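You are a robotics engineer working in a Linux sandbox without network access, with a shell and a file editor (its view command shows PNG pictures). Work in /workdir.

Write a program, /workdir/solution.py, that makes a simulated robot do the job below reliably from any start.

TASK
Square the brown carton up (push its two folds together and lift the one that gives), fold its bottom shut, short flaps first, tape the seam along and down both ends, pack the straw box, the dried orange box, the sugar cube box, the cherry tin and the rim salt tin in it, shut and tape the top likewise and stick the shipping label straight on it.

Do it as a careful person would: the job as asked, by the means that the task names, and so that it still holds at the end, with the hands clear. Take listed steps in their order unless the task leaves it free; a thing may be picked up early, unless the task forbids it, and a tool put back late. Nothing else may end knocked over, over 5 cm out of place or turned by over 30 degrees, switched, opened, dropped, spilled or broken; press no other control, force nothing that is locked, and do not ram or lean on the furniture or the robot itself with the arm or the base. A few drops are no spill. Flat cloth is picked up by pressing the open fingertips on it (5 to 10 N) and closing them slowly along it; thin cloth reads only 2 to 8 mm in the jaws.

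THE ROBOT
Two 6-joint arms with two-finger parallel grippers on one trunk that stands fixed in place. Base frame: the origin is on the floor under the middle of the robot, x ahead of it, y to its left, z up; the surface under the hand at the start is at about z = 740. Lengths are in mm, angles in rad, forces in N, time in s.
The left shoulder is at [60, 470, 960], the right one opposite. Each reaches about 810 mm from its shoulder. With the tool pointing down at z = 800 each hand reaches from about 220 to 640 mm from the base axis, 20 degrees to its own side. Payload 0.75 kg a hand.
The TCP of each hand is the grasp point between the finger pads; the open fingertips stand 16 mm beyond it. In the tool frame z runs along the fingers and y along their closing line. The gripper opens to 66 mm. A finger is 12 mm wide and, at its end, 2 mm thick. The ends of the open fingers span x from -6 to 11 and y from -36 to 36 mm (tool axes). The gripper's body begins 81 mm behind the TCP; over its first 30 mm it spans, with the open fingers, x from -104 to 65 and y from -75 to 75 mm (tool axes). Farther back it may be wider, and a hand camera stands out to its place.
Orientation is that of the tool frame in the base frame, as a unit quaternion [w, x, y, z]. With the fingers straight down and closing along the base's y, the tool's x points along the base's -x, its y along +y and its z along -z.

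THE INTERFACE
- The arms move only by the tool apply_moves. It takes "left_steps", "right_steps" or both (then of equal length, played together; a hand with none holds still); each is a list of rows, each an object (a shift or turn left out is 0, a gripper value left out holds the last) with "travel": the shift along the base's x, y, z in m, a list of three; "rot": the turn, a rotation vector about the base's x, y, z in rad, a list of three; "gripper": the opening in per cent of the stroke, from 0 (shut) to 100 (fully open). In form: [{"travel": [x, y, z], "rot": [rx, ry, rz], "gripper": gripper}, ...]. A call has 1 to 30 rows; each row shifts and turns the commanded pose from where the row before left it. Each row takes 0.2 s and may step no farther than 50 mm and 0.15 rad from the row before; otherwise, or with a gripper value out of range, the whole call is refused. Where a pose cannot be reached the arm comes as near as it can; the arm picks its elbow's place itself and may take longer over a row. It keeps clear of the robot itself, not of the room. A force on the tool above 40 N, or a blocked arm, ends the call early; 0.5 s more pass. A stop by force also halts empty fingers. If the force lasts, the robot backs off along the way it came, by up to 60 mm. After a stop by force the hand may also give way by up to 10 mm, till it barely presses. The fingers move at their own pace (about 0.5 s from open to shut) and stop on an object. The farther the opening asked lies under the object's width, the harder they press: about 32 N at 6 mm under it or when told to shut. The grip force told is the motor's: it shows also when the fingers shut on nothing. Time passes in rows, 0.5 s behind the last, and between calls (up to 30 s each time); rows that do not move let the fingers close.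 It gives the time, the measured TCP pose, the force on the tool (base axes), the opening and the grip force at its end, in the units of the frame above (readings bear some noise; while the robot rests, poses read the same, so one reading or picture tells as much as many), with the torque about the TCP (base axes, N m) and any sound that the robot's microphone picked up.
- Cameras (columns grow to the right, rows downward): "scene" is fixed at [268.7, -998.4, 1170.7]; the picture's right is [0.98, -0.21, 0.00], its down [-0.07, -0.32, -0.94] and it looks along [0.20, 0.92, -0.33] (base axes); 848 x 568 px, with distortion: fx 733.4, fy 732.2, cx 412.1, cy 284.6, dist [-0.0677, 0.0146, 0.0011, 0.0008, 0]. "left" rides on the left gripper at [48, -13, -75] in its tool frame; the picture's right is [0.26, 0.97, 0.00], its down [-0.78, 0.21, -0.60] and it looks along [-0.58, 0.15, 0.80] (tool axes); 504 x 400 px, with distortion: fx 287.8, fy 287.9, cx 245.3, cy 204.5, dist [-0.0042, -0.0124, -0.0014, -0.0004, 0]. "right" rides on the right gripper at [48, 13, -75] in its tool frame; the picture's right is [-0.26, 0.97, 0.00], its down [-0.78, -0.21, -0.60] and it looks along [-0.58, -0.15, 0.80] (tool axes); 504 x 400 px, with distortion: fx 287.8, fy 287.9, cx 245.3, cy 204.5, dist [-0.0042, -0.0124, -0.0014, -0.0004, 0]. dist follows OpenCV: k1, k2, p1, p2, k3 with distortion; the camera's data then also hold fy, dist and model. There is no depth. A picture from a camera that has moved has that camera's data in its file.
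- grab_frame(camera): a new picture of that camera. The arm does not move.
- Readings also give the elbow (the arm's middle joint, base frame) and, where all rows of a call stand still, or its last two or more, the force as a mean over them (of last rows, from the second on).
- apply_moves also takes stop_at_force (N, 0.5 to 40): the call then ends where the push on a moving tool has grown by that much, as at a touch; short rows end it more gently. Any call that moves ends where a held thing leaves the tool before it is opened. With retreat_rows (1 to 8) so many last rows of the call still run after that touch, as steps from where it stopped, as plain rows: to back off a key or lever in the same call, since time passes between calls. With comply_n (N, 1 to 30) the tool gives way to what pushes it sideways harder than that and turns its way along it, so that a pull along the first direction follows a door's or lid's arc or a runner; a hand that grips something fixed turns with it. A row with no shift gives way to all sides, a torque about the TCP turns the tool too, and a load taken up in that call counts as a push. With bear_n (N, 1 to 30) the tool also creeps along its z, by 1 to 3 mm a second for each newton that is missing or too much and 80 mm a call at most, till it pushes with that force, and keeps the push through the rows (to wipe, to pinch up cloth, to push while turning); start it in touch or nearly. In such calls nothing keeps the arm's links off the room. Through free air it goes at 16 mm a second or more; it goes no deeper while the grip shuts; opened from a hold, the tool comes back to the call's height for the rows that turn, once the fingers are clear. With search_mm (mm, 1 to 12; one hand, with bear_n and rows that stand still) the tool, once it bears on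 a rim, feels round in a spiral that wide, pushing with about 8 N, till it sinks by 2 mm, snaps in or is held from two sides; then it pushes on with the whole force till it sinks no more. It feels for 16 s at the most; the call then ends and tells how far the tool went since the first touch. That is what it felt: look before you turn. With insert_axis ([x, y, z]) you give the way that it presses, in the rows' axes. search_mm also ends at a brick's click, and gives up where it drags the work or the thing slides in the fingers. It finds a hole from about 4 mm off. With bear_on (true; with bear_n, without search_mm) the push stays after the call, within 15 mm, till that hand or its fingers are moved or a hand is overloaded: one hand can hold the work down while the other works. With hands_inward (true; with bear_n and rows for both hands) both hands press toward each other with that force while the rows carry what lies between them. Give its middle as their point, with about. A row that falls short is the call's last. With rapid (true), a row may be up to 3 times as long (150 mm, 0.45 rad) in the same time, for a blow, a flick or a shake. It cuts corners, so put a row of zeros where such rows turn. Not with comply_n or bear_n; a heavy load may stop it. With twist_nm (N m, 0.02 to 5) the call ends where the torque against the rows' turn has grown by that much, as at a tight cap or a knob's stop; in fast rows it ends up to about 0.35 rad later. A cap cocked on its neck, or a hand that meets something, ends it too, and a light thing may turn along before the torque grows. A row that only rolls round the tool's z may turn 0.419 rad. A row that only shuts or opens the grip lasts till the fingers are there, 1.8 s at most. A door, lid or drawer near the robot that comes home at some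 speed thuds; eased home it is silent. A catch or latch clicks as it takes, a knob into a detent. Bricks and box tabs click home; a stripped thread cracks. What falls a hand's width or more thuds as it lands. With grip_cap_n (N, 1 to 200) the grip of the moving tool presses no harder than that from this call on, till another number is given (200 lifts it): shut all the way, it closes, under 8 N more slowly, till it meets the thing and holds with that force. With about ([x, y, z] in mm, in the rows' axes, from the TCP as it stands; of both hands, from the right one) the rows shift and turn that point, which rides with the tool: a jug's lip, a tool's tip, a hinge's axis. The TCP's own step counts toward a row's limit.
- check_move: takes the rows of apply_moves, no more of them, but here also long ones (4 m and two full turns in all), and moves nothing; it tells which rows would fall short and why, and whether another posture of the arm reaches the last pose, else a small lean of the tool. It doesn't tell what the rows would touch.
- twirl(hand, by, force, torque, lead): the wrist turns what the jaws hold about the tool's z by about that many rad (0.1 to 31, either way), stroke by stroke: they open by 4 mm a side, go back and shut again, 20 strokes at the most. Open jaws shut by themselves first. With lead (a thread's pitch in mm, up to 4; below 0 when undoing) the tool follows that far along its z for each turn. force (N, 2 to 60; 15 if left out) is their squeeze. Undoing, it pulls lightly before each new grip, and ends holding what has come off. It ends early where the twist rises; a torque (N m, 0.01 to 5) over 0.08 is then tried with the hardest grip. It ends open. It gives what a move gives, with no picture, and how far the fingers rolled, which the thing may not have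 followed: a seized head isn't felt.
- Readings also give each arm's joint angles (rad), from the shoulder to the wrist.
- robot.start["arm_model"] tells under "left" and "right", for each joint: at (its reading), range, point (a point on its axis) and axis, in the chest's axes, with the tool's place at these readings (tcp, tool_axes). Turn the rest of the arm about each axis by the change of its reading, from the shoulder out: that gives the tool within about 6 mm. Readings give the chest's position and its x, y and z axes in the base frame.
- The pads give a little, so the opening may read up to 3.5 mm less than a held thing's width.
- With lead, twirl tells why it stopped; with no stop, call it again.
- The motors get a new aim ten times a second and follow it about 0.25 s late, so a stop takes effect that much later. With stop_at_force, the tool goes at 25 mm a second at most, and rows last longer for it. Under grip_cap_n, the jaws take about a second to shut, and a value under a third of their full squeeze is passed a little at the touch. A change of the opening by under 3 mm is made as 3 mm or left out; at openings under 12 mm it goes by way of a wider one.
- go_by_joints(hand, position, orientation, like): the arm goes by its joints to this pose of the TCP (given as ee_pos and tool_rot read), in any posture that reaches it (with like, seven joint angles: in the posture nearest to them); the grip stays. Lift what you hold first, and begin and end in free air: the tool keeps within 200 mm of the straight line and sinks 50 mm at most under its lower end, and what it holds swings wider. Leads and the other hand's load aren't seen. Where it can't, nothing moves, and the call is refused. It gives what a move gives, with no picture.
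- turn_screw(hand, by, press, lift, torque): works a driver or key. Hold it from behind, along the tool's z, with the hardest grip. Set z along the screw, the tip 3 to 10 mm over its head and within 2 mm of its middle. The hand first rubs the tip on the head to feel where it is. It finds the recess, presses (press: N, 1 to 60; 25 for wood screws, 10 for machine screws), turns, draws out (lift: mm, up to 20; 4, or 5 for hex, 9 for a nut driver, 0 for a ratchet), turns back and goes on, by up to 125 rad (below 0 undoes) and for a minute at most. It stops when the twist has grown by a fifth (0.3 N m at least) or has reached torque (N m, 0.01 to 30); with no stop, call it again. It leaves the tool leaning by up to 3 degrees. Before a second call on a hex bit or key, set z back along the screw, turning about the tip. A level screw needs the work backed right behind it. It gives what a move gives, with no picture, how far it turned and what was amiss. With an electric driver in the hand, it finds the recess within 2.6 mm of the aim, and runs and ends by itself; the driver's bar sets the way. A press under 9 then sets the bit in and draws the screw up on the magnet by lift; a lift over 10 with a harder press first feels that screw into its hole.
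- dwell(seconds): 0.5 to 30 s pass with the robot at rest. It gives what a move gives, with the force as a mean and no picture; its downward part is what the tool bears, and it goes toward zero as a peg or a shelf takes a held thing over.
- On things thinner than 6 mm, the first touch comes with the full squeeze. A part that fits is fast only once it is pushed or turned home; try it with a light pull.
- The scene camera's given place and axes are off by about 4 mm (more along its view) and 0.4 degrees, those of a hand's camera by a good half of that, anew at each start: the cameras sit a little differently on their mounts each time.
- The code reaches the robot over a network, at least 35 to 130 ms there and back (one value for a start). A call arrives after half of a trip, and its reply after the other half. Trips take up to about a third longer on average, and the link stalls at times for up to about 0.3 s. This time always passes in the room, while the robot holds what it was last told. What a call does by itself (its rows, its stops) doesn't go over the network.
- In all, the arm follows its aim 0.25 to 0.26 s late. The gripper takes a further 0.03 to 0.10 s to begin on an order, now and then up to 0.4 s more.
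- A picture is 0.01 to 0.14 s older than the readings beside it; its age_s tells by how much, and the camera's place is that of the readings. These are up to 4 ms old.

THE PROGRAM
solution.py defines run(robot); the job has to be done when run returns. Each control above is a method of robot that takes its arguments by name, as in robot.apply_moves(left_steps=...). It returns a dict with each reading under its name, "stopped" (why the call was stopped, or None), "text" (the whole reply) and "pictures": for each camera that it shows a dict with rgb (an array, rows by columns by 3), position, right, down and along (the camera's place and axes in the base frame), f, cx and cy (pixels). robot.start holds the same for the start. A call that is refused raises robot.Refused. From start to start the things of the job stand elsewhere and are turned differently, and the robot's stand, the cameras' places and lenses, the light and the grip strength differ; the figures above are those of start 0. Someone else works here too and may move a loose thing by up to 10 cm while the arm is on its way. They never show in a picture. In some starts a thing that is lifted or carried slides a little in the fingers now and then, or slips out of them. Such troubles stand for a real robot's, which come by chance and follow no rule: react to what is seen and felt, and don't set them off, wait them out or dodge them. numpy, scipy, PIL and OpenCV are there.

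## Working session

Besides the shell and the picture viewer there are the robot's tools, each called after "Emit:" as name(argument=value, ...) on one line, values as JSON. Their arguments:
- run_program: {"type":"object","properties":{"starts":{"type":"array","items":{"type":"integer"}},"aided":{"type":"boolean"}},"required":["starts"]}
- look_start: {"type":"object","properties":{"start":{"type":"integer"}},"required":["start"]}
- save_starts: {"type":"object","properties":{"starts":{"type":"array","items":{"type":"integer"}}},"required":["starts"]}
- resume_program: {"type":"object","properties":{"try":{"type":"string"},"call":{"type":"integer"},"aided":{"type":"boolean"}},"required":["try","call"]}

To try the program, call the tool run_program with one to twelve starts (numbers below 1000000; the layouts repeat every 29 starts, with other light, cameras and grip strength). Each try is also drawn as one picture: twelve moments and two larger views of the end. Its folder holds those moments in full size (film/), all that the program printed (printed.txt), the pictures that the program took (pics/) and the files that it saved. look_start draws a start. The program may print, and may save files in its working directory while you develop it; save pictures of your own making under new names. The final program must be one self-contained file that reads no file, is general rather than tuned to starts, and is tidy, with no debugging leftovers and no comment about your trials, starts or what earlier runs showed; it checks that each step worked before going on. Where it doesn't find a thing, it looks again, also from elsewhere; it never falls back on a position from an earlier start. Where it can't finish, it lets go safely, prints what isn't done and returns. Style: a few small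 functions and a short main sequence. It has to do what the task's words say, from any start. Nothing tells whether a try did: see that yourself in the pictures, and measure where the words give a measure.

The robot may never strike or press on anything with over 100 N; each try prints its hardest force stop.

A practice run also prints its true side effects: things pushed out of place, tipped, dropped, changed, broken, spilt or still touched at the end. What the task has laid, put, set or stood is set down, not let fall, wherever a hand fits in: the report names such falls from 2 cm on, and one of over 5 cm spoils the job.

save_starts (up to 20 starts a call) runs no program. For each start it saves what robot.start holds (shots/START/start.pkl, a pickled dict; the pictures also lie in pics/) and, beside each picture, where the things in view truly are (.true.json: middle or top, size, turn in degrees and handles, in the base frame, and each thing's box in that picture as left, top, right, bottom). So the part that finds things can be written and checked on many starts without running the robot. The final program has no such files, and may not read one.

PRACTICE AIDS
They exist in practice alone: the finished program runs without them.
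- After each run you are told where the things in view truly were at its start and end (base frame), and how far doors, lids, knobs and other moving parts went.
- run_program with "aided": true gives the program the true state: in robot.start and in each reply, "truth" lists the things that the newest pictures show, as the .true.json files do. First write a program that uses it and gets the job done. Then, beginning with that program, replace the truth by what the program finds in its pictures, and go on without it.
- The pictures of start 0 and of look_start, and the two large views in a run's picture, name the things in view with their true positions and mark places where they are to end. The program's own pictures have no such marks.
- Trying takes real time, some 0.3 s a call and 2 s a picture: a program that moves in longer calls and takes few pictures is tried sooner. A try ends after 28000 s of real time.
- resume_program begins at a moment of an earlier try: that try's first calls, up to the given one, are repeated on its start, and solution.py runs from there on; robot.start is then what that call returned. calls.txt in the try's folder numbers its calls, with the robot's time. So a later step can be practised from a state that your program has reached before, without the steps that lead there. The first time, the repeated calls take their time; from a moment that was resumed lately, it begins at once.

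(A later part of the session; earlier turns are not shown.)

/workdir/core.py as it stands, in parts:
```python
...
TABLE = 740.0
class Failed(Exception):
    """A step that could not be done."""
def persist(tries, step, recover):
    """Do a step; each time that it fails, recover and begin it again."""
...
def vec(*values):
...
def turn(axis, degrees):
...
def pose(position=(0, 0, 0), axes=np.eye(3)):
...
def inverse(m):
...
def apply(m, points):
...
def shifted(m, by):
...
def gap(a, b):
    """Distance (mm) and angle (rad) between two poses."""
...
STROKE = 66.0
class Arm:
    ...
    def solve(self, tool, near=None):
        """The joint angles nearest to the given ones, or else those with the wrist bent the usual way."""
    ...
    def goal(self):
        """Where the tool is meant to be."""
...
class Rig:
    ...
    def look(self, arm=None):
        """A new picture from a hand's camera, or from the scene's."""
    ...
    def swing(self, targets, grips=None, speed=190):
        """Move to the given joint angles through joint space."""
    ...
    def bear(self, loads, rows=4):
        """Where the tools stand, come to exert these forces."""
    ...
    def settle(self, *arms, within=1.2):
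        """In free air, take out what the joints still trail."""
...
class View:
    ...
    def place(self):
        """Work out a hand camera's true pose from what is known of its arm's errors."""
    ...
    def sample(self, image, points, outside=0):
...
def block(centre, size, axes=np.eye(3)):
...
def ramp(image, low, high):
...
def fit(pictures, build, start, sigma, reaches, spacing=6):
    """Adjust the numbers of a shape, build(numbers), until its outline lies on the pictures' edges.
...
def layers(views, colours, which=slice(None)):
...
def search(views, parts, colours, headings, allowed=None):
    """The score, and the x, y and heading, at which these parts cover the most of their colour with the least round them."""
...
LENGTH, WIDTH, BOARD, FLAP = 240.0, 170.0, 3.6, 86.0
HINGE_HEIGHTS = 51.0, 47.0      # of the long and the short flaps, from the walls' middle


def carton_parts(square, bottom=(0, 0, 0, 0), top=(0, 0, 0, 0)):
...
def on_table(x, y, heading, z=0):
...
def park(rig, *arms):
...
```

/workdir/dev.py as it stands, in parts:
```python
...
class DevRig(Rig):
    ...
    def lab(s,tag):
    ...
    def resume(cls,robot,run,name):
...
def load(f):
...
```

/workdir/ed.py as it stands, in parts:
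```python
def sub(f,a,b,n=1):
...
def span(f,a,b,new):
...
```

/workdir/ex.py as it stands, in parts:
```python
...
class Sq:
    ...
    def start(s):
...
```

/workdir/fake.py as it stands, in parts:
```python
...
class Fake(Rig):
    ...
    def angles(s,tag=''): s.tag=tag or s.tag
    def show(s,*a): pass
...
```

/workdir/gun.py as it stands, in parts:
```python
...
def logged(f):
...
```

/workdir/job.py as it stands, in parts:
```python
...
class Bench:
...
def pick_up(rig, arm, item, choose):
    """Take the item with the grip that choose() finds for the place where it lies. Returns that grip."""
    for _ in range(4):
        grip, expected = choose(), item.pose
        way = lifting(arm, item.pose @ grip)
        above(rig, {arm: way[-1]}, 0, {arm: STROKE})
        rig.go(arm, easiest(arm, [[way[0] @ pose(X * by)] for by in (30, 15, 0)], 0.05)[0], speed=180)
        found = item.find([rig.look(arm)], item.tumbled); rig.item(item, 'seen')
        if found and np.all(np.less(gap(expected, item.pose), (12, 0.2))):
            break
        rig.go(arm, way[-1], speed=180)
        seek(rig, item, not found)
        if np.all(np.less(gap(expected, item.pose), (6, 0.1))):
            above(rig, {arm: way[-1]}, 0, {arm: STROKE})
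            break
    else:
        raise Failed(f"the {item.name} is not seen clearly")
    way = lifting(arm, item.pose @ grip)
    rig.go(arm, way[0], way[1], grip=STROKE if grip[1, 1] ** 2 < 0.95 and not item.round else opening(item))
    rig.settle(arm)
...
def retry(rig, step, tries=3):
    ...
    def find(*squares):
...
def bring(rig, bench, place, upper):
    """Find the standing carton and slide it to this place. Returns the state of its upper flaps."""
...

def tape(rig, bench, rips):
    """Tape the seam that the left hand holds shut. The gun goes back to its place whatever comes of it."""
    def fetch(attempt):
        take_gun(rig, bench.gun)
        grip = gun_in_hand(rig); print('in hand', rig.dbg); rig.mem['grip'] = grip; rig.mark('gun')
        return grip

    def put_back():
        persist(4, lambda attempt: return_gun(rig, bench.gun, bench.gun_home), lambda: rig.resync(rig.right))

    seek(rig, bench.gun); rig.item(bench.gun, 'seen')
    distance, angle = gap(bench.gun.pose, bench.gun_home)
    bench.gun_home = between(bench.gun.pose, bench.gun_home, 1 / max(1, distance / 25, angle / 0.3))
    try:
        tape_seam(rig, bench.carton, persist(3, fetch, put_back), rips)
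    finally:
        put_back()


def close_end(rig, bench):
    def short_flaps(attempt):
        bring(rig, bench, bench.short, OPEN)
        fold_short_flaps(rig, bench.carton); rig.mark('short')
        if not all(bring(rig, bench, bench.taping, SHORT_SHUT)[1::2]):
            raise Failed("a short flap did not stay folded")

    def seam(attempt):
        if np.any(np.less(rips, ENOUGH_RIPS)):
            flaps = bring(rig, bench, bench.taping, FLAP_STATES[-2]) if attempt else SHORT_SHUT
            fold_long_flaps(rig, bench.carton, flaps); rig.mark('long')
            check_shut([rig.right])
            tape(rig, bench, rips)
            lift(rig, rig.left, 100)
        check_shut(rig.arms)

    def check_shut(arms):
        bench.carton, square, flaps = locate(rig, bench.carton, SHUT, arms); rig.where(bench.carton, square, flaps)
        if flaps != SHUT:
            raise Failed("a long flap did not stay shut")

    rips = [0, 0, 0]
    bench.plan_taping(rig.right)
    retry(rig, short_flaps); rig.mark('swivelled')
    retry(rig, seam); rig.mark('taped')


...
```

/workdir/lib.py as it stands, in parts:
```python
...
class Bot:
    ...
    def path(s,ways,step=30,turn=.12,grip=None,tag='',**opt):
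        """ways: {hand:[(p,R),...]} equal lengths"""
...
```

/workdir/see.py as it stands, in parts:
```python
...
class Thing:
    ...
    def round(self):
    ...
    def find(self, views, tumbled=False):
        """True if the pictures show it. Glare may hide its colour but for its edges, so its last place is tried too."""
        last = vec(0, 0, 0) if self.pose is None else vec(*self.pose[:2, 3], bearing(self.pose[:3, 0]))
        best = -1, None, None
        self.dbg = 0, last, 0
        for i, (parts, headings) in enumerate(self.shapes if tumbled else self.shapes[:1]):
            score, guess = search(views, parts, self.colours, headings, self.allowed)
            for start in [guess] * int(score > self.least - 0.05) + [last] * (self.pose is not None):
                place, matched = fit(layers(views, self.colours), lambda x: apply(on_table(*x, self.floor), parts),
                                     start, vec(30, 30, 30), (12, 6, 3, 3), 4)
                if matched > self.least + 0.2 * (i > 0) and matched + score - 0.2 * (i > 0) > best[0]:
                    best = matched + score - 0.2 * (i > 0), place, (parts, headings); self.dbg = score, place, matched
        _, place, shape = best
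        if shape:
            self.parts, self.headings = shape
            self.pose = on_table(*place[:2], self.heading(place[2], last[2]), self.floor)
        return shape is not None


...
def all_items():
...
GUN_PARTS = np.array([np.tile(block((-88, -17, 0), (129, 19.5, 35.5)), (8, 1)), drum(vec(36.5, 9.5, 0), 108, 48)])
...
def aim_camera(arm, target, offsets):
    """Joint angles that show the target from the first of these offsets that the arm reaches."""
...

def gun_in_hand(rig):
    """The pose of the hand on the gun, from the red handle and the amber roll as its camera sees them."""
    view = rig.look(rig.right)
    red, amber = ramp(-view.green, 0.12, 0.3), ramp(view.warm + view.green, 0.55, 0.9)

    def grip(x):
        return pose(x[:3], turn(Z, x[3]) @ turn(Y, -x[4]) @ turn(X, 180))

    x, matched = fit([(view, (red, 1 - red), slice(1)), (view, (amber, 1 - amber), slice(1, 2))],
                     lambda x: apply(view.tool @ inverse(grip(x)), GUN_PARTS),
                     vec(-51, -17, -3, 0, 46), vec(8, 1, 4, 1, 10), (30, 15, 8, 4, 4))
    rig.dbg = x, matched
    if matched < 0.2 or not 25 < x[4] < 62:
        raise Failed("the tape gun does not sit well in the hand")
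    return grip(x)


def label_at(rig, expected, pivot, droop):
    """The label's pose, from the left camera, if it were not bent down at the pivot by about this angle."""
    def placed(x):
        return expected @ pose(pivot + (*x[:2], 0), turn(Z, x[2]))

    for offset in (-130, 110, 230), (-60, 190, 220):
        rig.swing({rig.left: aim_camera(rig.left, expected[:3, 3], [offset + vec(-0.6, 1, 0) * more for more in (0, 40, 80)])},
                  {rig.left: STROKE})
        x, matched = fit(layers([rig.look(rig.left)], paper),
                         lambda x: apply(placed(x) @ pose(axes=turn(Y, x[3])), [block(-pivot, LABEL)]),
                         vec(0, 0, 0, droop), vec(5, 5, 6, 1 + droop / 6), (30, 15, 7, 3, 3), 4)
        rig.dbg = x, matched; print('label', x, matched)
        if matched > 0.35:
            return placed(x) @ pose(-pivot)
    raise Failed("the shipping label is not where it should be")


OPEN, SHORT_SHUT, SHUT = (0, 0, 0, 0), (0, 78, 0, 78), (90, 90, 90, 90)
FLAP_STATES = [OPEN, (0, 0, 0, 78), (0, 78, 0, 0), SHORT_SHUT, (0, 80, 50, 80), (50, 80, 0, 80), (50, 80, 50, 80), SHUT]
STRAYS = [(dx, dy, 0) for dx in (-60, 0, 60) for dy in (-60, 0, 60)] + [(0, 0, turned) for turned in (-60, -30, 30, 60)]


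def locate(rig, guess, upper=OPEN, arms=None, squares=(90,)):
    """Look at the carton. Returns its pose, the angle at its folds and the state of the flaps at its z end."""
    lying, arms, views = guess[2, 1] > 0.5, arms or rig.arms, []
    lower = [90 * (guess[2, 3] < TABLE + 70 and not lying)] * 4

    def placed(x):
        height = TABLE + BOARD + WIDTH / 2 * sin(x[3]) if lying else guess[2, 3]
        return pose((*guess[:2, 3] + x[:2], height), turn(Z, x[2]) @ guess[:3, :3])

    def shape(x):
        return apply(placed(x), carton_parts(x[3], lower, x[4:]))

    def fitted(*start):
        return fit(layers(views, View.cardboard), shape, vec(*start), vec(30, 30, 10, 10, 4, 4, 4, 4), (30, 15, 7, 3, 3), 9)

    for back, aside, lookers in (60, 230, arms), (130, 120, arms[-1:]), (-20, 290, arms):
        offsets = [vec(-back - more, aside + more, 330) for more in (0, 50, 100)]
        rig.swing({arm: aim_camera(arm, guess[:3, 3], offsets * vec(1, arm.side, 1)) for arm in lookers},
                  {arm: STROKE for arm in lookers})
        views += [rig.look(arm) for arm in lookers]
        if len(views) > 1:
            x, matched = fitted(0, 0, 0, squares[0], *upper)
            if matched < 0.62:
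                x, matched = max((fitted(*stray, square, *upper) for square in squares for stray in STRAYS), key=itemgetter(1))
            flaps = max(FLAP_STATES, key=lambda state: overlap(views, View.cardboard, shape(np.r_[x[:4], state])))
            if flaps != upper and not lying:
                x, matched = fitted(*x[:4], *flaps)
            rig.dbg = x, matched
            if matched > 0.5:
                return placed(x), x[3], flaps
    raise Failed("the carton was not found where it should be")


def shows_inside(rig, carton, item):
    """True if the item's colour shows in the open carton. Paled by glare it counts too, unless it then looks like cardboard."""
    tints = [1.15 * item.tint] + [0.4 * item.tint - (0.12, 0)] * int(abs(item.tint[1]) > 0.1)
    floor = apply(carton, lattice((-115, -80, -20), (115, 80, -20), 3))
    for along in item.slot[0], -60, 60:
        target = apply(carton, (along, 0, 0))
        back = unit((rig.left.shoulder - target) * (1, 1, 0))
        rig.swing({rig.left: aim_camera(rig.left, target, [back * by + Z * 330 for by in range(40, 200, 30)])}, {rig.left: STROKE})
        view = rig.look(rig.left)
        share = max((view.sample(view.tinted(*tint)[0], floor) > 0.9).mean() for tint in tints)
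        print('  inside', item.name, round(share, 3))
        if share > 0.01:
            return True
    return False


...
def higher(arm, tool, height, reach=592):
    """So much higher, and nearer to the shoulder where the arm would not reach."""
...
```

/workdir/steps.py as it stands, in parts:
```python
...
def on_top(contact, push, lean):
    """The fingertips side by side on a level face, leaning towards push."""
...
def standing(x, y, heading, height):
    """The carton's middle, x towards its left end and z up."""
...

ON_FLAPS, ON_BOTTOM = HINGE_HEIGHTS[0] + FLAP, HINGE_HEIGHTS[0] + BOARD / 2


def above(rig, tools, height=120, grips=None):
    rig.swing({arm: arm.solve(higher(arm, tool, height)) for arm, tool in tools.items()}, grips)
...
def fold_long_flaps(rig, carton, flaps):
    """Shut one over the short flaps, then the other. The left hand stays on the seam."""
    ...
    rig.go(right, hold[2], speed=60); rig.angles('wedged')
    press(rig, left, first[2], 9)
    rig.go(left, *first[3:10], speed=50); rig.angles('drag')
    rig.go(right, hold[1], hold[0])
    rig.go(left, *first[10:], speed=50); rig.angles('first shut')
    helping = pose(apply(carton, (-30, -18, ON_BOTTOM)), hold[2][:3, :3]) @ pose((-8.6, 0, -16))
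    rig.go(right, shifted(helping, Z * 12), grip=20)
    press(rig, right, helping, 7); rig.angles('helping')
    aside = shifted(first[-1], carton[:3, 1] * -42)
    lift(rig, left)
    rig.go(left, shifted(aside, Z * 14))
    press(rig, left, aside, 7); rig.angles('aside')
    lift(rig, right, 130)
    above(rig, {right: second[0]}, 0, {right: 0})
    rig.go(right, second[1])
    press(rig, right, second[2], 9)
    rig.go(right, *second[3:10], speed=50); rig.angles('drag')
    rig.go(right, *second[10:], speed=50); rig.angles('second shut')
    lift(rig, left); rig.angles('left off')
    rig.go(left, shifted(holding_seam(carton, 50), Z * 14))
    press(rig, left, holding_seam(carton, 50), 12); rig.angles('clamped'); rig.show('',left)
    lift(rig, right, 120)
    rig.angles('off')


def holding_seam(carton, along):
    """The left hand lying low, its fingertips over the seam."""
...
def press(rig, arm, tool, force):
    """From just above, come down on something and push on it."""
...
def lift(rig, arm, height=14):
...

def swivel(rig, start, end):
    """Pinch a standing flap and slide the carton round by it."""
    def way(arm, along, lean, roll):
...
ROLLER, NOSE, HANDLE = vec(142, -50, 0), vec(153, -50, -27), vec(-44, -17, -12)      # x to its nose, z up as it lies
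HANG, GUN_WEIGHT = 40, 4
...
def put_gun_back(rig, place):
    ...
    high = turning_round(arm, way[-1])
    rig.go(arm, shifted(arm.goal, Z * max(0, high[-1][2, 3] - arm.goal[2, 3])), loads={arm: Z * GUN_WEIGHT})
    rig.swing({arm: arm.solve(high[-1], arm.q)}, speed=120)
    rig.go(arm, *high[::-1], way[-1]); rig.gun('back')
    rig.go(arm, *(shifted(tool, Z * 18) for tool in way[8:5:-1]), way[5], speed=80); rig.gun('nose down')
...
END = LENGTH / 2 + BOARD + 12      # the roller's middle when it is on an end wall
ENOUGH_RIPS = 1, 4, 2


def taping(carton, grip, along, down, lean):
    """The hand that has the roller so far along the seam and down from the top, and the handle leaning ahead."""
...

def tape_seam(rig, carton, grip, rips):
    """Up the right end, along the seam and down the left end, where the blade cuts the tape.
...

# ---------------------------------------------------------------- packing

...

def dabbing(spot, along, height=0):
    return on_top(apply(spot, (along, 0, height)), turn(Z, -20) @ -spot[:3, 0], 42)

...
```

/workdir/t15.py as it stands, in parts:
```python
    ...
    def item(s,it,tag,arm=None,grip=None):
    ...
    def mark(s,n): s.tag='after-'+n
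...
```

View /workdir/v/m.png

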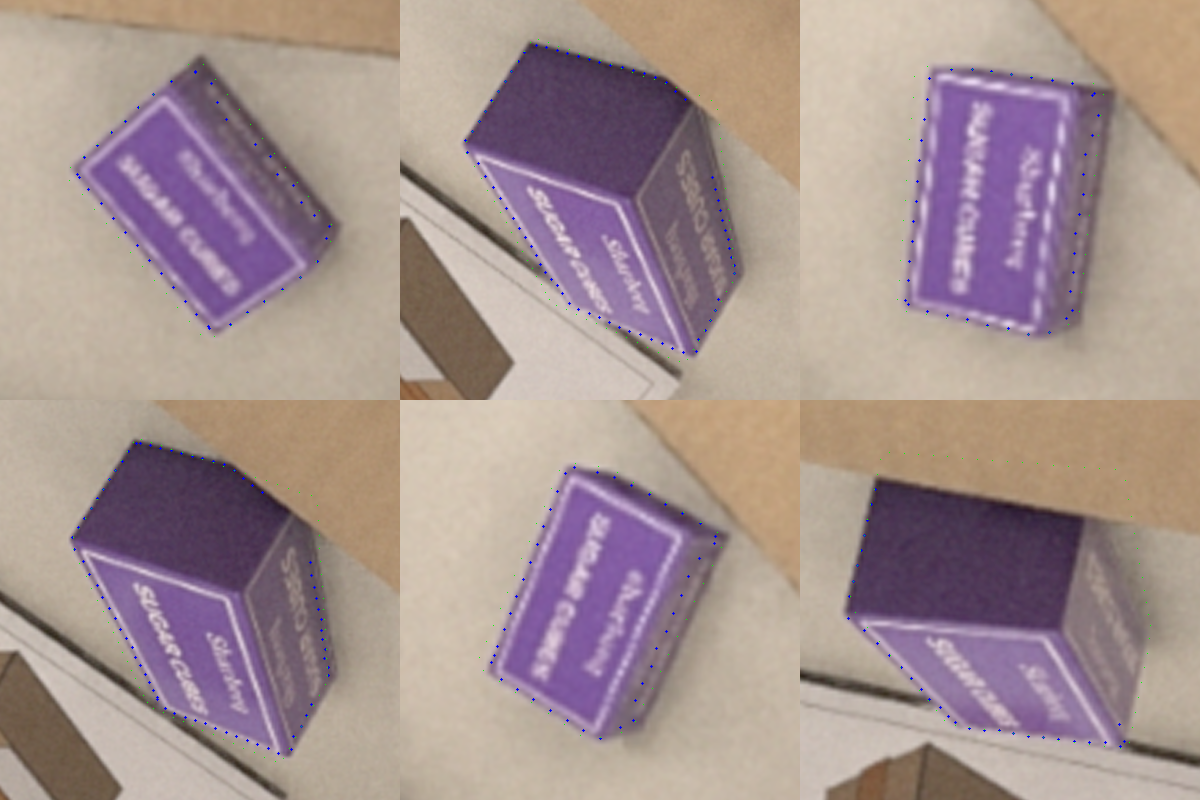

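```bash
cd /workdir && cat > t54.py <<'E'
from gun import *
for s,ns in (89,(57,68,86,89,102,105)),(105,(57,68,82)),(97,(57,)),(95,(57,)):
  for n in ns:
    v=load(f'runs/104_start{s}/p_{n:03d}_left.pkl'); it=all_items()[2]
    T=[t for t in v.d['truth'] if t['name'].startswith('sugar')][0]
    it.pose=on_table(*T['centre'][:2],T['yaw']); ok=it.find([v])
    x,m=fit(layers([v],it.colours),lambda x: apply(on_table(*x[:3],x[3]),[block(Z*x[6]/2,x[4:7])]),vec(*it.dbg[1],0,70,46,30),vec(30,30,30,.1,10,10,10),(12,6,3,3),4)
    y,m2=fit(layers([v],it.colours),lambda x: apply(on_table(*x[:3],x[3]),it.parts),vec(*it.dbg[1],0),vec(30,30,30,20),(12,6,3,3),4)
    print(s,n,T['centre'],T['yaw'],'size fit',x,round(m,2),'z fit',y,round(m2,2),'cam',v.pose[:3,3])
E
python3 t54.py; grep -n "sugar" runs/104_start89/log.txt | tail -8 | cut -c1-150
```

```text
89 57 [659.0, 132.0, 755.0] 44.0 size fit [660.47 125.49  43.35  -0.    70.11  41.62  26.7 ] 0.95 z fit [668.61 119.17  43.24 -19.4 ] 0.84 cam [ 486.    264.71 1120.19]
89 68 [659.0, 132.0, 755.0] 44.0 size fit [654.45 125.94  42.66  -0.    69.41  41.54  27.98] 0.9 z fit [666.   127.05  42.1   -6.51] 0.87 cam [460.84  95.71 840.31]
89 86 [652.0, 135.0, 755.0] 37.0 size fit [654.63 126.7   36.7   -0.    70.5   43.31  22.84] 1.0 z fit [659.79 123.04  35.32 -19.14] 0.83 cam [ 515.06  228.82 1122.39]
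89 89 [652.0, 135.0, 755.0] 37.0 size fit [649.27 129.76  35.89  -0.    69.24  42.3   28.25] 0.86 z fit [659.53 130.    35.34  -6.27] 0.87 cam [449.98 116.   853.86]
89 102 [655.0, 110.0, 755.0] 19.0 size fit [658.96 100.65  18.53  -0.    71.23  43.15  21.09] 0.97 z fit [664.42  95.44  17.71 -21.07] 0.75 cam [ 512.95  230.25 1122.93]
89 105 [655.0, 110.0, 755.0] 19.0 size fit [657.03 103.18  16.2    0.    72.35  40.52  25.12] 0.65 z fit [673.34 102.85  19.36  -9.48] 0.55 cam [424.93 117.66 839.  ]
105 57 [645.0, 194.0, 755.0] 172.0 size fit [640.05 189.58  -7.11  -0.    69.2   44.07  28.44] 1.0 z fit [643.58 187.31  -7.16 -10.97] 1.0 cam [ 509.94  274.77 1122.46]
105 68 [645.0, 194.0, 755.0] 172.0 size fit [637.86 191.77  -7.84  -0.    66.54  45.78  31.5 ] 1.07 z fit [639.89 191.62  -7.7   -0.34] 1.06 cam [452.58 204.8  892.66]
105 82 [696.0, 190.0, 755.0] 174.0 size fit [691.94 184.75  -5.46  -0.    69.38  42.94  28.62] 0.97 z fit [697.82 181.34  -5.68 -13.03] 1.0 cam [ 513.3   295.07 1124.16]
97 57 [440.0, 425.0, 755.0] -164.0 size fit [425.29 432.2   16.91  -0.    66.84  46.15  29.52] 0.78 z fit [424.7  431.96  16.58  -5.24] 0.76 cam [ 404.65  436.28 1119.36]
95 57 [386.0, 292.0, 755.0] 154.0 size fit [393.05 289.37 -26.29  -0.    70.16  44.42  29.84] 0.52 z fit [394.8  288.14 -26.23 -11.59] 0.52 cam [ 372.32  309.49 1120.07]
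26:#123 sugar  left true [486.0, 296.0, 755.0] 10.0 tilt 0  w 60.9 e [-0.6 -0.8 -2.5] F [ 1. -0. -6.]
160:#391 sugar  seen true [486.0, 296.0, 755.0] 10.0 tilt 0  est [490.4 292.    9.7] score 0.85 m 1.07
161:#395 sugar  gripped true [486.0, 297.0, 755.0] 10.0 tilt 0  w 45.6 e [-2.3  0.4 -2.4] F [-1.  1.  4.] held [488.1 292.5 752.6]
162:#397 sugar  lifted true [488.0, 296.0, 982.0] 10.0 tilt 1  w 45.2 e [ 0.1 -0.8 -1.8] F [ 1. -0. -6.] held [490.6 291.2 978.2]
163:#404 sugar  over true [388.0, 0.0, 815.0] 175.0 tilt 19  w 45.2 e [-0.4 -1.5 -0.3] F [-1.  0. -6.]
164:#405 sugar  down true [388.0, 0.0, 775.0] 175.0 tilt 19  w 45.2 e [-1.6 -1.6  0.6] F [ 2. -2.  2.]
165:#407 sugar  left true [391.0, -5.0, 761.0] 175.0 tilt 4  w 59.2 e [-0.5  0.2  0.4] F [ 1.  0. -4.]
166:  inside sugar cube box 0.079
```

```bash
cd /workdir && python3 - <<'E'
from ed import *
span('see.py','def gun_in_hand(rig):','def label_at(','''def gun_in_hand(rig):
    """The pose of the hand on the gun, from the amber roll and from the red handle beyond the fingers, which mirror it."""
    view = rig.look(rig.right)
    red, amber = ramp(-view.green, 0.12, 0.3), ramp(view.warm + view.green, 0.55, 0.9)
    beyond = np.arange(len(red))[:, None] < 0.35 * len(red)

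    def grip(x):
        return pose(x[:3], turn(Z, x[3]) @ turn(Y, -x[4]) @ turn(X, 180))

    x, matched = fit([(view, (red * beyond, (1 - red) * beyond), slice(1)), (view, (amber, 1 - amber), slice(1, 2))],
                     lambda x: apply(view.tool @ inverse(grip(x)), GUN_PARTS),
                     vec(-53, -16, -3, 0, 46), vec(8, 1, 4, 1, 10), (30, 15, 8, 4, 4))
    rig.dbg = x, matched
    if matched < 0.25 or not 25 < x[4] < 62:
        raise Failed("the tape gun does not sit well in the hand")
    return grip(x)


''')
sub('see.py','''                if matched > self.least + 0.2 * (i > 0) and matched + score - 0.2 * (i > 0) > best[0]:
                    best = matched + score - 0.2 * (i > 0), place, (parts, headings); self.dbg = score, place, matched''',
'''                if matched > self.least + 0.2 * (i > 0) and matched + score - 0.3 * (i > 0) > best[0]:
                    best = matched + score - 0.3 * (i > 0), place, (parts, headings); self.dbg = score, place, matched''')
E
cat ed.py; grep -n "def label_at" -B3 see.py | head
```

```text
def sub(f,a,b,n=1):
    s=open(f).read(); assert s.count(a)==n,(f,a[:60],s.count(a)); open(f,'w').write(s.replace(a,b))
def span(f,a,b,new):
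    s=open(f).read(); i=s.index(a); j=s.index(b,i); open(f,'w').write(s[:i]+new+s[j:])
166-    return grip(x)
167-
168-
169:def label_at(rig, expected, pivot, droop):
```

```bash
cd /workdir && cat tv.py; python3 tv.py 104_start102 104_start105 104_start91
```

```text
# tv.py run_start... : ortho views of the end walls and the seam after each taping
from dev import *
from steps import *
import glob,re
rows=[]
for r in sys.argv[1:]:
    L=open(f'runs/{r}/log.txt').read().split('\n'); ims=[]
    for i,l in enumerate(L):
        if l.startswith('== mark taped'):
            m=re.match(r'#(\d+) located \[\s*(\S+)\s+(\S+)\s+([\d.]+)\s*\] (\S+)',L[i-1]); n=int(m[1]); C=standing(float(m[2]),float(m[3]),float(m[5]),float(m[4])-TABLE)
            fs=[f for f in sorted(glob.glob(f'runs/{r}/p_*.pkl')) if n-3<=int(re.search(r'p_(\d+)',f)[1])<=n]
            V={f.split('_')[-1][:-4]:load(f) for f in fs}
            def o(v,fr,ur,vr): return ortho(v,C@fr,ur,vr,s=1.6,grid=1000)
            a=o(V['left'],pose((123.6,0,ON_BOTTOM),np.column_stack([Y,Z,X])),(-50,50),(-100,10))
            b=o(V['right'],pose((-123.6,0,ON_BOTTOM),np.column_stack([-Y,Z,-X])),(-50,50),(-100,10))
            c=o(V['left'],pose((0,0,ON_BOTTOM)),(-130,130),(-55,55))
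            cv2.putText(c,r[-2:],(5,170),0,.6,(255,255,255),2); ims.append(np.hstack([b,c,a]))
    rows+=ims
sheet(rows,2)
```

View /workdir/v/m.png

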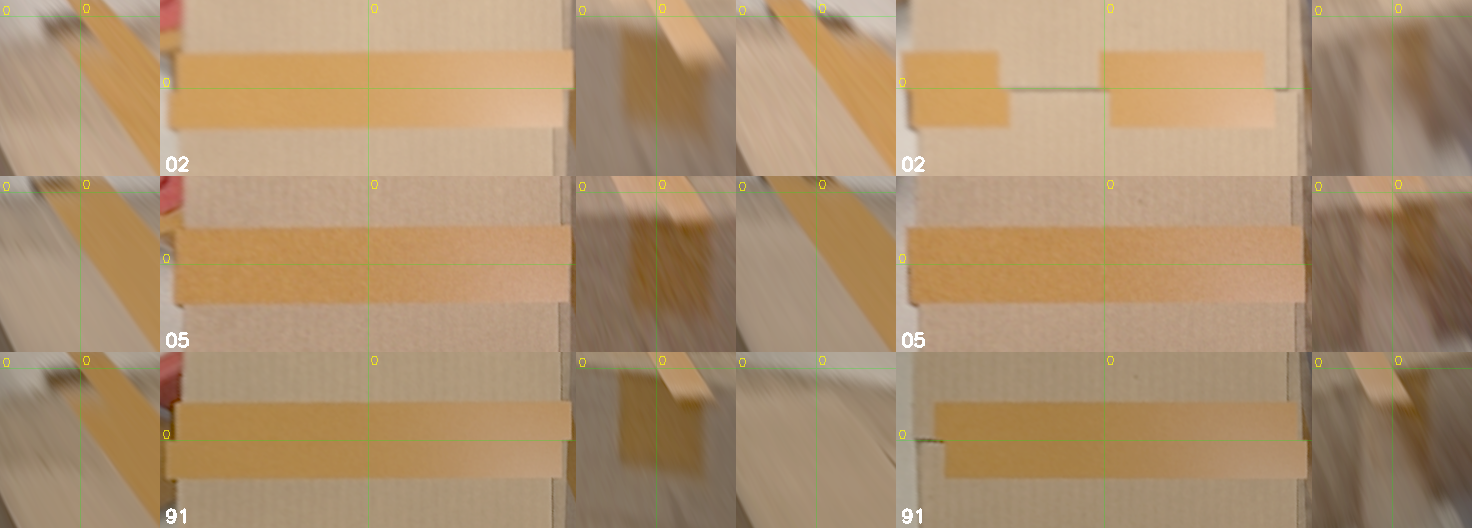

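```bash
cd /workdir && cat > t55.py <<'E'
from dev import *
from steps import *
import glob,re
def contrast(v,C,line,img):
    pts=np.array(line)[:,None]+Y*vec(-14,-9,9,14,-40,-34,34,40)[None,:,None]
    w=v.sample(img,apply(C,pts),np.nan)
    return w[:,:4].mean(1)-w[:,4:].mean(1)
for r in sorted(glob.glob('runs/104_start*')+glob.glob('runs/097_start*')+glob.glob('runs/094_start*')):
    L=open(f'{r}/log.txt').read().split('\n')
    for i,l in enumerate(L):
        if l.startswith('== mark taped'):
            m=re.match(r'#(\d+) located \[\s*(\S+)\s+(\S+)\s+([\d.]+)\s*\] (\S+)',L[i-1])
            if not m: continue
            n=int(m[1]); C=standing(float(m[2]),float(m[3]),float(m[5]),float(m[4])-TABLE)
            fs=[f for f in sorted(glob.glob(f'{r}/p_*.pkl')) if n-3<=int(re.search(r'p_(\d+)',f)[1])<=n]
            V=[load(f) for f in fs]; line=[(x,0,ON_BOTTOM) for x in range(-110,111,10)]
            c=np.array([contrast(v,C,line,v.warm) for v in V])
            print(r[5:],l[8:14],' '.join(f'{a*100:2.0f}' for a in np.nanmax(c,0)),'| min of views',*np.round(np.nanmin(c,1),2))
E
python3 t55.py
```

```text
094_start29 taped  81 82 81 81 80 81 81 78 78 77 77 77 76 77 74 74 73 70 67 67 65 63 64 | min of views 0.24 0.63
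094_start29 taped2 85 82 82 82 80 80 80 78 79 78 78 78 77 75 76 72 69 67 65 61 58 57 56 | min of views 0.25 0.56
094_start31 taped  87 86 86 87 86 85 87 83 81 83 83 81 81 82 79 78 76 74 70 66 63 60 58 | min of views 0.32 0.58
094_start31 taped2 85 84 84 83 81 84 84 82 81 80 80 80 77 73 71 67 63 57 53 48 43 41 42 | min of views 0.27 0.41
094_start34 taped  86 84 84 84 82 82 83 81 81 80 78 77 79 79 77 74 74 72 71 69 69 68 71 | min of views 0.36 0.68
094_start35 taped  87 84 83 82 84 83 84 83 83 83 82 80 80 79 78 75 73 70 65 60 55 52 49 | min of views 0.29 0.49
094_start35 taped2 84 83 82 83 83 81 81 82 79 78 78 76 76 74 71 66 62 55 49 42 37 33 32 | min of views 0.26 0.32
094_start41 taped  92 89 91 89 89 87 91 91 90 89 88 85 84 82 82 78 78 75 71 68 65 60 57 | min of views 0.32 0.57
094_start41 taped2 90 88 87 85 87 86 87 87 83 83 81 80 79 78 76 72 68 62 56 49 44 41 38 | min of views 0.25 0.38
094_start45 taped  86 83 82 87 82 86 84 83 83 81 81 82 81 81 79 78 76 73 69 65 64 60 58 | min of views 0.18 0.58
094_start48 taped  92 92 88 90 90 85 90 87 89 88 85 87 89 89 86 86 81 82 78 71 66 59 56 | min of views 0.31 0.56
094_start48 taped2 89 86 85 87 86 85 83 86 86 85 85 83 83 81 79 71 66 58 49 41 32 25 21 | min of views 0.16 0.21
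094_start51 taped  86 85 82 86 86 85 84 83 86 85 85 82 78 81 78 81 78 81 78 75 73 73 71 | min of views 0.3 0.71
094_start52 taped  82 82 82 81 81 81 80 80 80 80 78 77 77 75 75 74 73 71 67 64 60 57 55 | min of views 0.29 0.55
094_start52 taped2 84 83 82 80 81 80 80 79 79 78 80 77 77 74 72 69 66 61 54 48 43 27  1 | min of views 0.0 0.01
094_start56 taped  82 85 85 84 83 83 83 82 81 79 79 79 79 79 78 76 75 72 69 67 64 62 62 | min of views 0.24 0.62
097_start59 taped  84 82 82 82 82 81 81 80 79 77 78 76 76 75 77 75 74 72 69 67 66 66 66 | min of views 0.25 0.66
097_start59 taped2 85 85 83 84 82 82 83 81 80 79 78 78 77 77 75 73 72 67 64 63 59 60 60 | min of views 0.27 0.59
097_start63 taped  86 85 83 82 83 81 82 82 81 81 83 79 78 81 78 75 70 69 64 63 62 59 63 | min of views 0.33 0.59
097_start63 taped2 86 84 86 83 84 84 84 82 81 81 79 79 78 75 75 71 66 62 59 56 54 52 53 | min of views 0.35 0.52
097_start65 taped  87 85 86 84 86 84 83 84 83 81 82 81 81 80 80 81 78 77 73 70 67 66 64 | min of views 0.18 0.64
097_start65 taped2 87 86 86 85 85 85 84 83 82 82 84 82 81 81 80 76 75 71 69 64 60 56 54 | min of views 0.19 0.54
097_start69 taped  87 85 83 85 84 83 82 84 82 82 83 82 81 79 80 75 72 70 67 61 58 53 53 | min of views 0.23 0.53
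097_start69 taped2 87 83 85 84 83 83 84 83 82 82 81 80 81 77 76 72 69 64 58 51 47 43 41 | min of views 0.24 0.41
097_start74 taped  87 84 83 83 86 85 83 83 83 80 82 83 81 83 83 80 79 76 73 70 67 64 61 | min of views 0.2 0.61
097_start74 taped2 86 83 85 84 84 85 85 85 84 83 84 81 82 80 78 78 75 71 66 63 57 54 52 | min of views 0.22 0.52
097_start75 taped  85 86 84 84 83 83 83 80 81 81 79 79 80 77 75 72 71 69 67 66 65 65 68 | min of views 0.4 0.65
097_start75 taped2 89 84 86 85 83 85 83 83 81 80 80 79 76 76 73 72 69 65 61 56 54 52 52 | min of views 0.33 0.52
097_start79 taped  90 87 88 85 88 84 84 86 85 86 85 84 82 84 81 79 79 77 74 70 72 68 70 | min of views 0.31 0.68
097_start79 taped2 88 87 86 83 84 86 82 86 83 83 85 84 83 82 81 76 74 72 68 64 64 62 58 | min of views 0.28 0.58
097_start82 taped  88 89 86 88 86 84 85 84 84 85 84 84 81 82 82 80 80 78 77 73 73 72 71 | min of views 0.3 0.71
097_start82 taped2 87 85 85 87 85 86 85 85 83 83 83 83 82 82 81 80 77 74 71 69 66 64 65 | min of views 0.32 0.64
097_start83 taped  86 83 83 83 83 82 82 81 81 79 77 75 75 75 72 71 66 64 60 57 55 53 53 | min of views 0.26 0.53
097_start83 taped2 84 84 83 82 82 81 82 82 81 79 78 74 74 72 71 64 62 57 50 47 43 40 39 | min of views 0.26 0.39
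097_start84 taped  85 85 83 82 83 82 81 82 81 82 81 79 78 78 75 71 66 61 56 50 43 43 38 | min of views 0.25 0.38
097_start84 taped2 88 83 86 84 82 81 82 82 80 81 80 78 74 74 69 66 60 52 46 39 32 28 29 | min of views 0.28 0.28
097_start86 taped  87 85 90 87 86 84 86 85 84 85 83 86 82 80 81 79 78 76 75 73 75 71 76 | min of views 0.32 0.71
097_start86 taped2 92 88 90 89 84 87 88 86 86 87 83 80 85 79 79 79 76 75 71 70 66 66 67 | min of views 0.34 0.66
104_start100 taped  82 82 83 82 82 80 80 80 80 77 79 78 77 76 76 73 72 68 64 60 56 54 53 | min of views 0.27 0.53
104_start101 taped  87 82 85 84 83 83 80 79 83 81 81 78 77 81 77 76 73 68 66 62 57 54 53 | min of views 0.23 0.53
104_start101 taped2 84 82 81 81 83 81 80 81 83 78 77 78 78 74 77 73 67 62 57 54 47 42 42 | min of views 0.26 0.42
104_start102 taped  82 79 80 82 81 79 79 79 78 78 77 74 74 74 74 73 69 70 66 65 59 60 59 | min of views 0.24 0.59
104_start102 taped2 81 80 79 81 77 24 -2 -1 -1 -0 -1 38 74 77 74 70 67 66 61 57 53 31 -0 | min of views -0.02 -0.02
104_start105 taped  82 84 82 83 84 81 82 78 78 77 76 76 76 75 75 72 70 67 64 61 58 56 55 | min of views 0.25 0.55
104_start105 taped2 87 83 82 81 80 80 82 81 80 77 77 76 77 75 72 69 65 61 57 53 49 47 46 | min of views 0.25 0.46
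104_start87 taped  85 82 84 83 84 83 83 81 79 79 76 77 75 75 73 68 66 62 55 52 49 44 43 | min of views 0.23 0.43
104_start87 taped2 84 82 83 85 83 81 82 82 81 79 76 74 72 71 68 62 57 52 46 42 37 35 34 | min of views 0.23 0.34
104_start89 taped  85 84 83 83 82 82 81 80 80 79 79 80 79 78 77 74 72 70 66 64 61 60 59 | min of views 0.23 0.59
104_start89 taped2 84 83 83 83 82 80 81 79 79 78 79 79 78 77 74 72 68 64 60 57 54 53 53 | min of views 0.25 0.53
104_start90 taped  86 84 85 84 83 84 86 82 84 81 82 82 82 83 82 81 78 77 76 73 71 69 68 | min of views 0.18 0.68
104_start90 taped2 88 85 85 84 83 85 84 85 84 82 83 83 83 80 80 79 77 73 69 67 62 60 60 | min of views 0.19 0.6
104_start91 taped  86 84 85 84 83 84 84 83 82 81 80 79 78 77 75 71 66 60 56 51 47 44 44 | min of views 0.27 0.44
104_start91 taped2  3 65 86 85 86 83 84 83 82 80 80 77 76 72 69 64 58 52 45 40 36 32 32 | min of views 0.03 0.01
104_start95 taped  90 88 86 87 88 88 88 88 87 85 84 85 83 84 84 82 79 78 73 71 68 64 64 | min of views 0.23 0.64
104_start95 taped2 89 86 87 87 86 85 86 85 87 82 84 83 83 81 80 76 75 72 65 63 57 56 55 | min of views 0.25 0.55
104_start97 taped  90 87 87 86 84 84 83 85 83 85 80 83 80 82 80 78 79 75 71 70 67 60 64 | min of views 0.15 0.6
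104_start97 taped2 88 84 83 85 84 83 83 82 87 82 84 81 77 79 78 79 75 69 68 61 60 53 56 | min of views 0.18 0.53
```

```bash
cd /workdir && python3 - <<'E'
from ed import *
sub('see.py','''def locate(rig, guess,''','''def look_down(rig, arms, carton, back=60, aside=230):
    """Pictures of the carton, each from over its arm's side of it."""
    offsets = [vec(-back - more, aside + more, 330) for more in (0, 50, 100)]
    rig.swing({arm: aim_camera(arm, carton[:3, 3], offsets * vec(1, arm.side, 1)) for arm in arms}, {arm: STROKE for arm in arms})
    return [rig.look(arm) for arm in arms]


def locate(rig, guess,''')
span('see.py','    for back, aside, lookers in (60, 230, arms)','        if len(views) > 1:','''    for lookers, back, aside, span in (arms, 60, 230, 60), (arms[-1:], 130, 120, 60), (arms, -20, 290, 120):
        views += look_down(rig, lookers, guess, back, aside)
''')
sub('see.py','for square in squares for stray in STRAYS), key','for square in squares for stray in strays(span)), key')
span('see.py','STRAYS = [','def look_down','''

def strays(span):
    """Shifts and turns by which the carton may have left its place."""
    shifts = range(-span, span + 1, 60)
    return [(dx, dy, 0) for dx in shifts for dy in shifts] + [(0, 0, turned) for turned in (-60, -30, 30, 60)]


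''')
sub('see.py','def shows_inside(','''def bare_stretches(rig, carton):
    """Whether the right end, the seam and the left end lack tape anywhere. It shows warmer than the board beside it."""
    def bare(views, line):
        points = apply(carton, np.array(line)[:, None] + np.outer((-14, -9, 9, 14, -40, -34, 34, 40), Y))
        warm = np.array([view.sample(view.warm, points) for view in views]); print('  tape', np.round((warm[..., :4].mean(2) - warm[..., 4:].mean(2)).max(0), 2))
        return (warm[..., :4].mean(2) - warm[..., 4:].mean(2)).max(0).min() < 0.1

    def end(arm):
        line = [(arm.side * (LENGTH / 2 + BOARD), 0, ON_BOTTOM - down) for down in (12, 21, 30)]
        out = turn(Z, -40) @ carton[:3, 0] * arm.side
        rig.swing({arm: aim_camera(arm, apply(carton, line[1]), [out * 200 + Z * up for up in (190, 240, 290)])})
        view = rig.look(arm)
        park(rig, arm)
        return bare([view], line)

    seam = bare(look_down(rig, rig.arms, carton), [(along, 0, ON_BOTTOM) for along in range(-110, 111, 10)])
    return end(rig.right), seam, end(rig.left)


def shows_inside(''')
sub('steps.py','''ON_FLAPS, ON_BOTTOM = HINGE_HEIGHTS[0] + FLAP, HINGE_HEIGHTS[0] + BOARD / 2


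''','')
sub('core.py','''HINGE_HEIGHTS = 51.0, 47.0      # of the long and the short flaps, from the walls' middle
''','''HINGE_HEIGHTS = 51.0, 47.0      # of the long and the short flaps, from the walls' middle
ON_FLAPS, ON_BOTTOM = HINGE_HEIGHTS[0] + FLAP, HINGE_HEIGHTS[0] + BOARD / 2      # that middle's height as it stands
''')
span('steps.py','def tape_seam(','# ---------------------------------------------------------------- packing','''def tape_seam(rig, carton, grip, bare):
    """Up the right end, along the seam and down the left end, where the blade cuts the tape.

    Tape is heard to rip off the roll as it sticks, so an end that is bare is rolled harder till that is heard."""
    left, right = rig.arms

    def roll(stages, push=0 * Z, speed=50):
        way = [higher(right, taping(carton, grip, *stage), 0, 599) for stage in stages]
        lever = apply(way[-1] @ inverse(grip), ROLLER) - way[-1][:3, 3]
        rig.go(right, *way, speed=speed, loads={right: np.r_[push + Z * GUN_WEIGHT, np.cross(lever, push)]}); rig.tp(carton, stages[-1])

    def allow_for_slip():
        nonlocal grip
        with suppress(Failed):
            grip = gun_in_hand(rig); print('again', rig.dbg)

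    def on_end(side, rips, last, *runs):
        """The roller would catch on the carton's edge, so it begins each run from outside."""
        rig.heard = ""
        for force, run in product((6.5, 9, 12), runs):
            roll([(side * (END + 12), *last)] * 2)
            if side < 0 and force > 7:
                allow_for_slip()
            roll([(side * (END + 12), *run[0])], speed=80)
            rig.settle(right)
            roll([(side * END, *run[0])] * 4, -carton[:3, 0] * side * force)
            roll([(side * END, *stage) for stage in run[1:] or run], -carton[:3, 0] * side * force)
            last = run[-1]
            if run is runs[-1] and rig.heard.count("rip") >= rips * bare[1 + side]:
                return

    hanging, clear = right.goal, min(55, carton[2, 3] + ON_BOTTOM - TABLE - 135)
    rig.bear({left: -Z * 12}, 2)
    rig.go(right, shifted(taping(carton, grip, -END - 25, clear, 14), carton[:3, 1] * 140))
    roll([(-END - 22, clear, 14), (-END - 16, 55, 11)], speed=120)
    on_end(-1, 1, (55, 11), [(55, 11), (28, 11), (9, 15)])
    roll([(-END, -12, 22), (-END + 12, -18, 23), (-102, -15, 24)])
    allow_for_slip()
    roll([(-102, -15, 24)])
    roll([(-102, -12, 24)] * 3, -Z * 7)
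    roll([(-60, -12, 26)], -Z * 7)
    hold_down(rig, shifted(holding_seam(carton, 20), carton[:3, 1] * -70), 12)
    roll([(0, -12, 32), (118, -12, 53)], -Z * 7, 60)
    roll([(END - 8, -19, 54), (END + 12, -12, 55)])
    on_end(1, 2, (-12, 55), [(9, 55)], [(27, 55), (60, 55)])
    roll([(END + 10, 60, 46), (END + 22, 58, 40), (END + 20, -35, 38)], speed=100)
    rig.go(right, shifted(hanging, Z * (right.goal[2, 3] + 45 - hanging[2, 3]))); print('rips', 'snap' in rig.heard)


''')
sub('steps.py','ENOUGH_RIPS = 1, 4, 2\n','')
sub('steps.py','''    aside = shifted(first[-1], carton[:3, 1] * -42)
    lift(rig, left)
    rig.go(left, shifted(aside, Z * 14))
    press(rig, left, aside, 7); rig.angles('aside')
''','''    hold_down(rig, shifted(first[-1], carton[:3, 1] * -42), 7); rig.angles('aside')
''')
sub('steps.py','''    lift(rig, left); rig.angles('left off')
    rig.go(left, shifted(holding_seam(carton, 50), Z * 14))
    press(rig, left, holding_seam(carton, 50), 12); rig.angles('clamped'); rig.show('',left)
''','''    hold_down(rig, holding_seam(carton, 50), 12); rig.angles('clamped'); rig.show('',left)
''')
sub('steps.py','''def swivel(rig''','''def hold_down(rig, tool, force, **options):
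    """Shift the left hand to this pose on the carton's top, and press there."""
    lift(rig, rig.left)
    rig.go(rig.left, shifted(tool, Z * 14), **options)
    press(rig, rig.left, tool, force)


def swivel(rig''')
sub('steps.py','''            lift(rig, left)
            rig.go(left, dabbing(spot, along, 14), grip=opening)
            press(rig, left, dabbing(spot, along), 8); rig.lab('dabbed')
''','''            hold_down(rig, dabbing(spot, along), 8, grip=opening); rig.lab('dabbed')
''')
sub('steps.py','''def dabbing(spot, along, height=0):
    return on_top(apply(spot, (along, 0, height)),''','''def dabbing(spot, along):
    return on_top(apply(spot, X * along),''')
sub('steps.py','''    rig.go(arm, shifted(arm.goal, Z * max(0, high[-1][2, 3] - arm.goal[2, 3])), loads={arm: Z * GUN_WEIGHT})
    rig.swing({arm: arm.solve(high[-1], arm.q)}, speed=120)
''','''    over_flaps = 140 * (arm.goal[1, 3] > -300)
    rig.go(arm, higher(arm, arm.goal, max(0, high[-1][2, 3] + over_flaps - arm.goal[2, 3])), loads={arm: Z * GUN_WEIGHT})
    rig.swing({arm: arm.solve(shifted(high[-1], Z * over_flaps), arm.q)}, speed=120)
''')
sub('job.py','def tape(rig, bench, rips):','def tape(rig, bench, bare):')
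sub('job.py','persist(3, fetch, put_back), rips)','persist(3, fetch, put_back), bare)')
span('job.py','    def seam(attempt):','    def check_shut(arms):','''    def seam(attempt):
        flaps = bring(rig, bench, bench.taping, FLAP_STATES[-2]) if attempt else SHORT_SHUT
        bare = bare_stretches(rig, bench.carton) if flaps == SHUT else (True, True, True)
        if not any(bare):
            return
        if flaps == SHUT:
            above(rig, {rig.left: holding_seam(bench.carton, 50)}, 100, {rig.left: 0})
            hold_down(rig, holding_seam(bench.carton, 50), 12)
        else:
            fold_long_flaps(rig, bench.carton, flaps); rig.mark('long')
        check_shut([rig.right])
        tape(rig, bench, bare)
        lift(rig, rig.left, 100)
        check_shut(rig.arms)
        if any(bare_stretches(rig, bench.carton)):
            raise Failed("the tape does not cover the seam and both ends")

''')
sub('job.py','    rips = [0, 0, 0]\n','')
sub('job.py',"    retry(rig, seam); rig.mark('taped')","    retry(rig, seam, 4); rig.mark('taped')")
sub('job.py','''        if found and np.all(np.less(gap(expected, item.pose), (12, 0.2))):
            break
''','''        if found and np.all(np.less(gap(expected, item.pose), (12, 0.2))):
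            item.pose = pose(item.pose[:3, 3], expected[:3, :3])      # the heading shows better from above
            break
''')
E
grep -n "mark taped" runs/104_start102/log.txt runs/104_start91/log.txt; grep -n "tape_seam\|rips\|STRAYS" t15.py fake.py
cat > solution.py <<'E'
import sys; sys.path.insert(0,'/workdir')
from gun import *
import job
def go(robot):
    t=robot.start['time_s']
    name=[r for r in ('104_start102','104_start91') if any(abs(float(l.split()[1])-t)<1.5 and int(l.split()[0])==n for l in open(f'/workdir/runs/{r}/calls.txt') if l[0].isdigit() for n in [int([x for x in open(f'/workdir/runs/{r}/log.txt') if 'mark taped2' in x][0].split()[-1])])]
    print(name,t)
    rig=DevRig.resume(robot,RUN,'taped2'); b=rig.mem['bench']
    real=job.retry
    job.retry=lambda rig,step,tries=3: None if step.__name__=='short_flaps' else real(rig,lambda a: step(a+1),tries)
    b.plan_taping=lambda arm:None
    job.close_end(rig,b)
RUN='104_start102'
run=logged(go)
E
```

```text
runs/104_start102/log.txt:132:== mark taped at call 306
runs/104_start102/log.txt:314:== mark taped2 at call 702
runs/104_start91/log.txt:125:== mark taped at call 313
runs/104_start91/log.txt:250:== mark taped2 at call 599
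fake.py:53:    def play(s,tracks,grips=None,loads=None,**o):
fake.py:54:        for a,w in (grips or {}).items(): a.w=w
```

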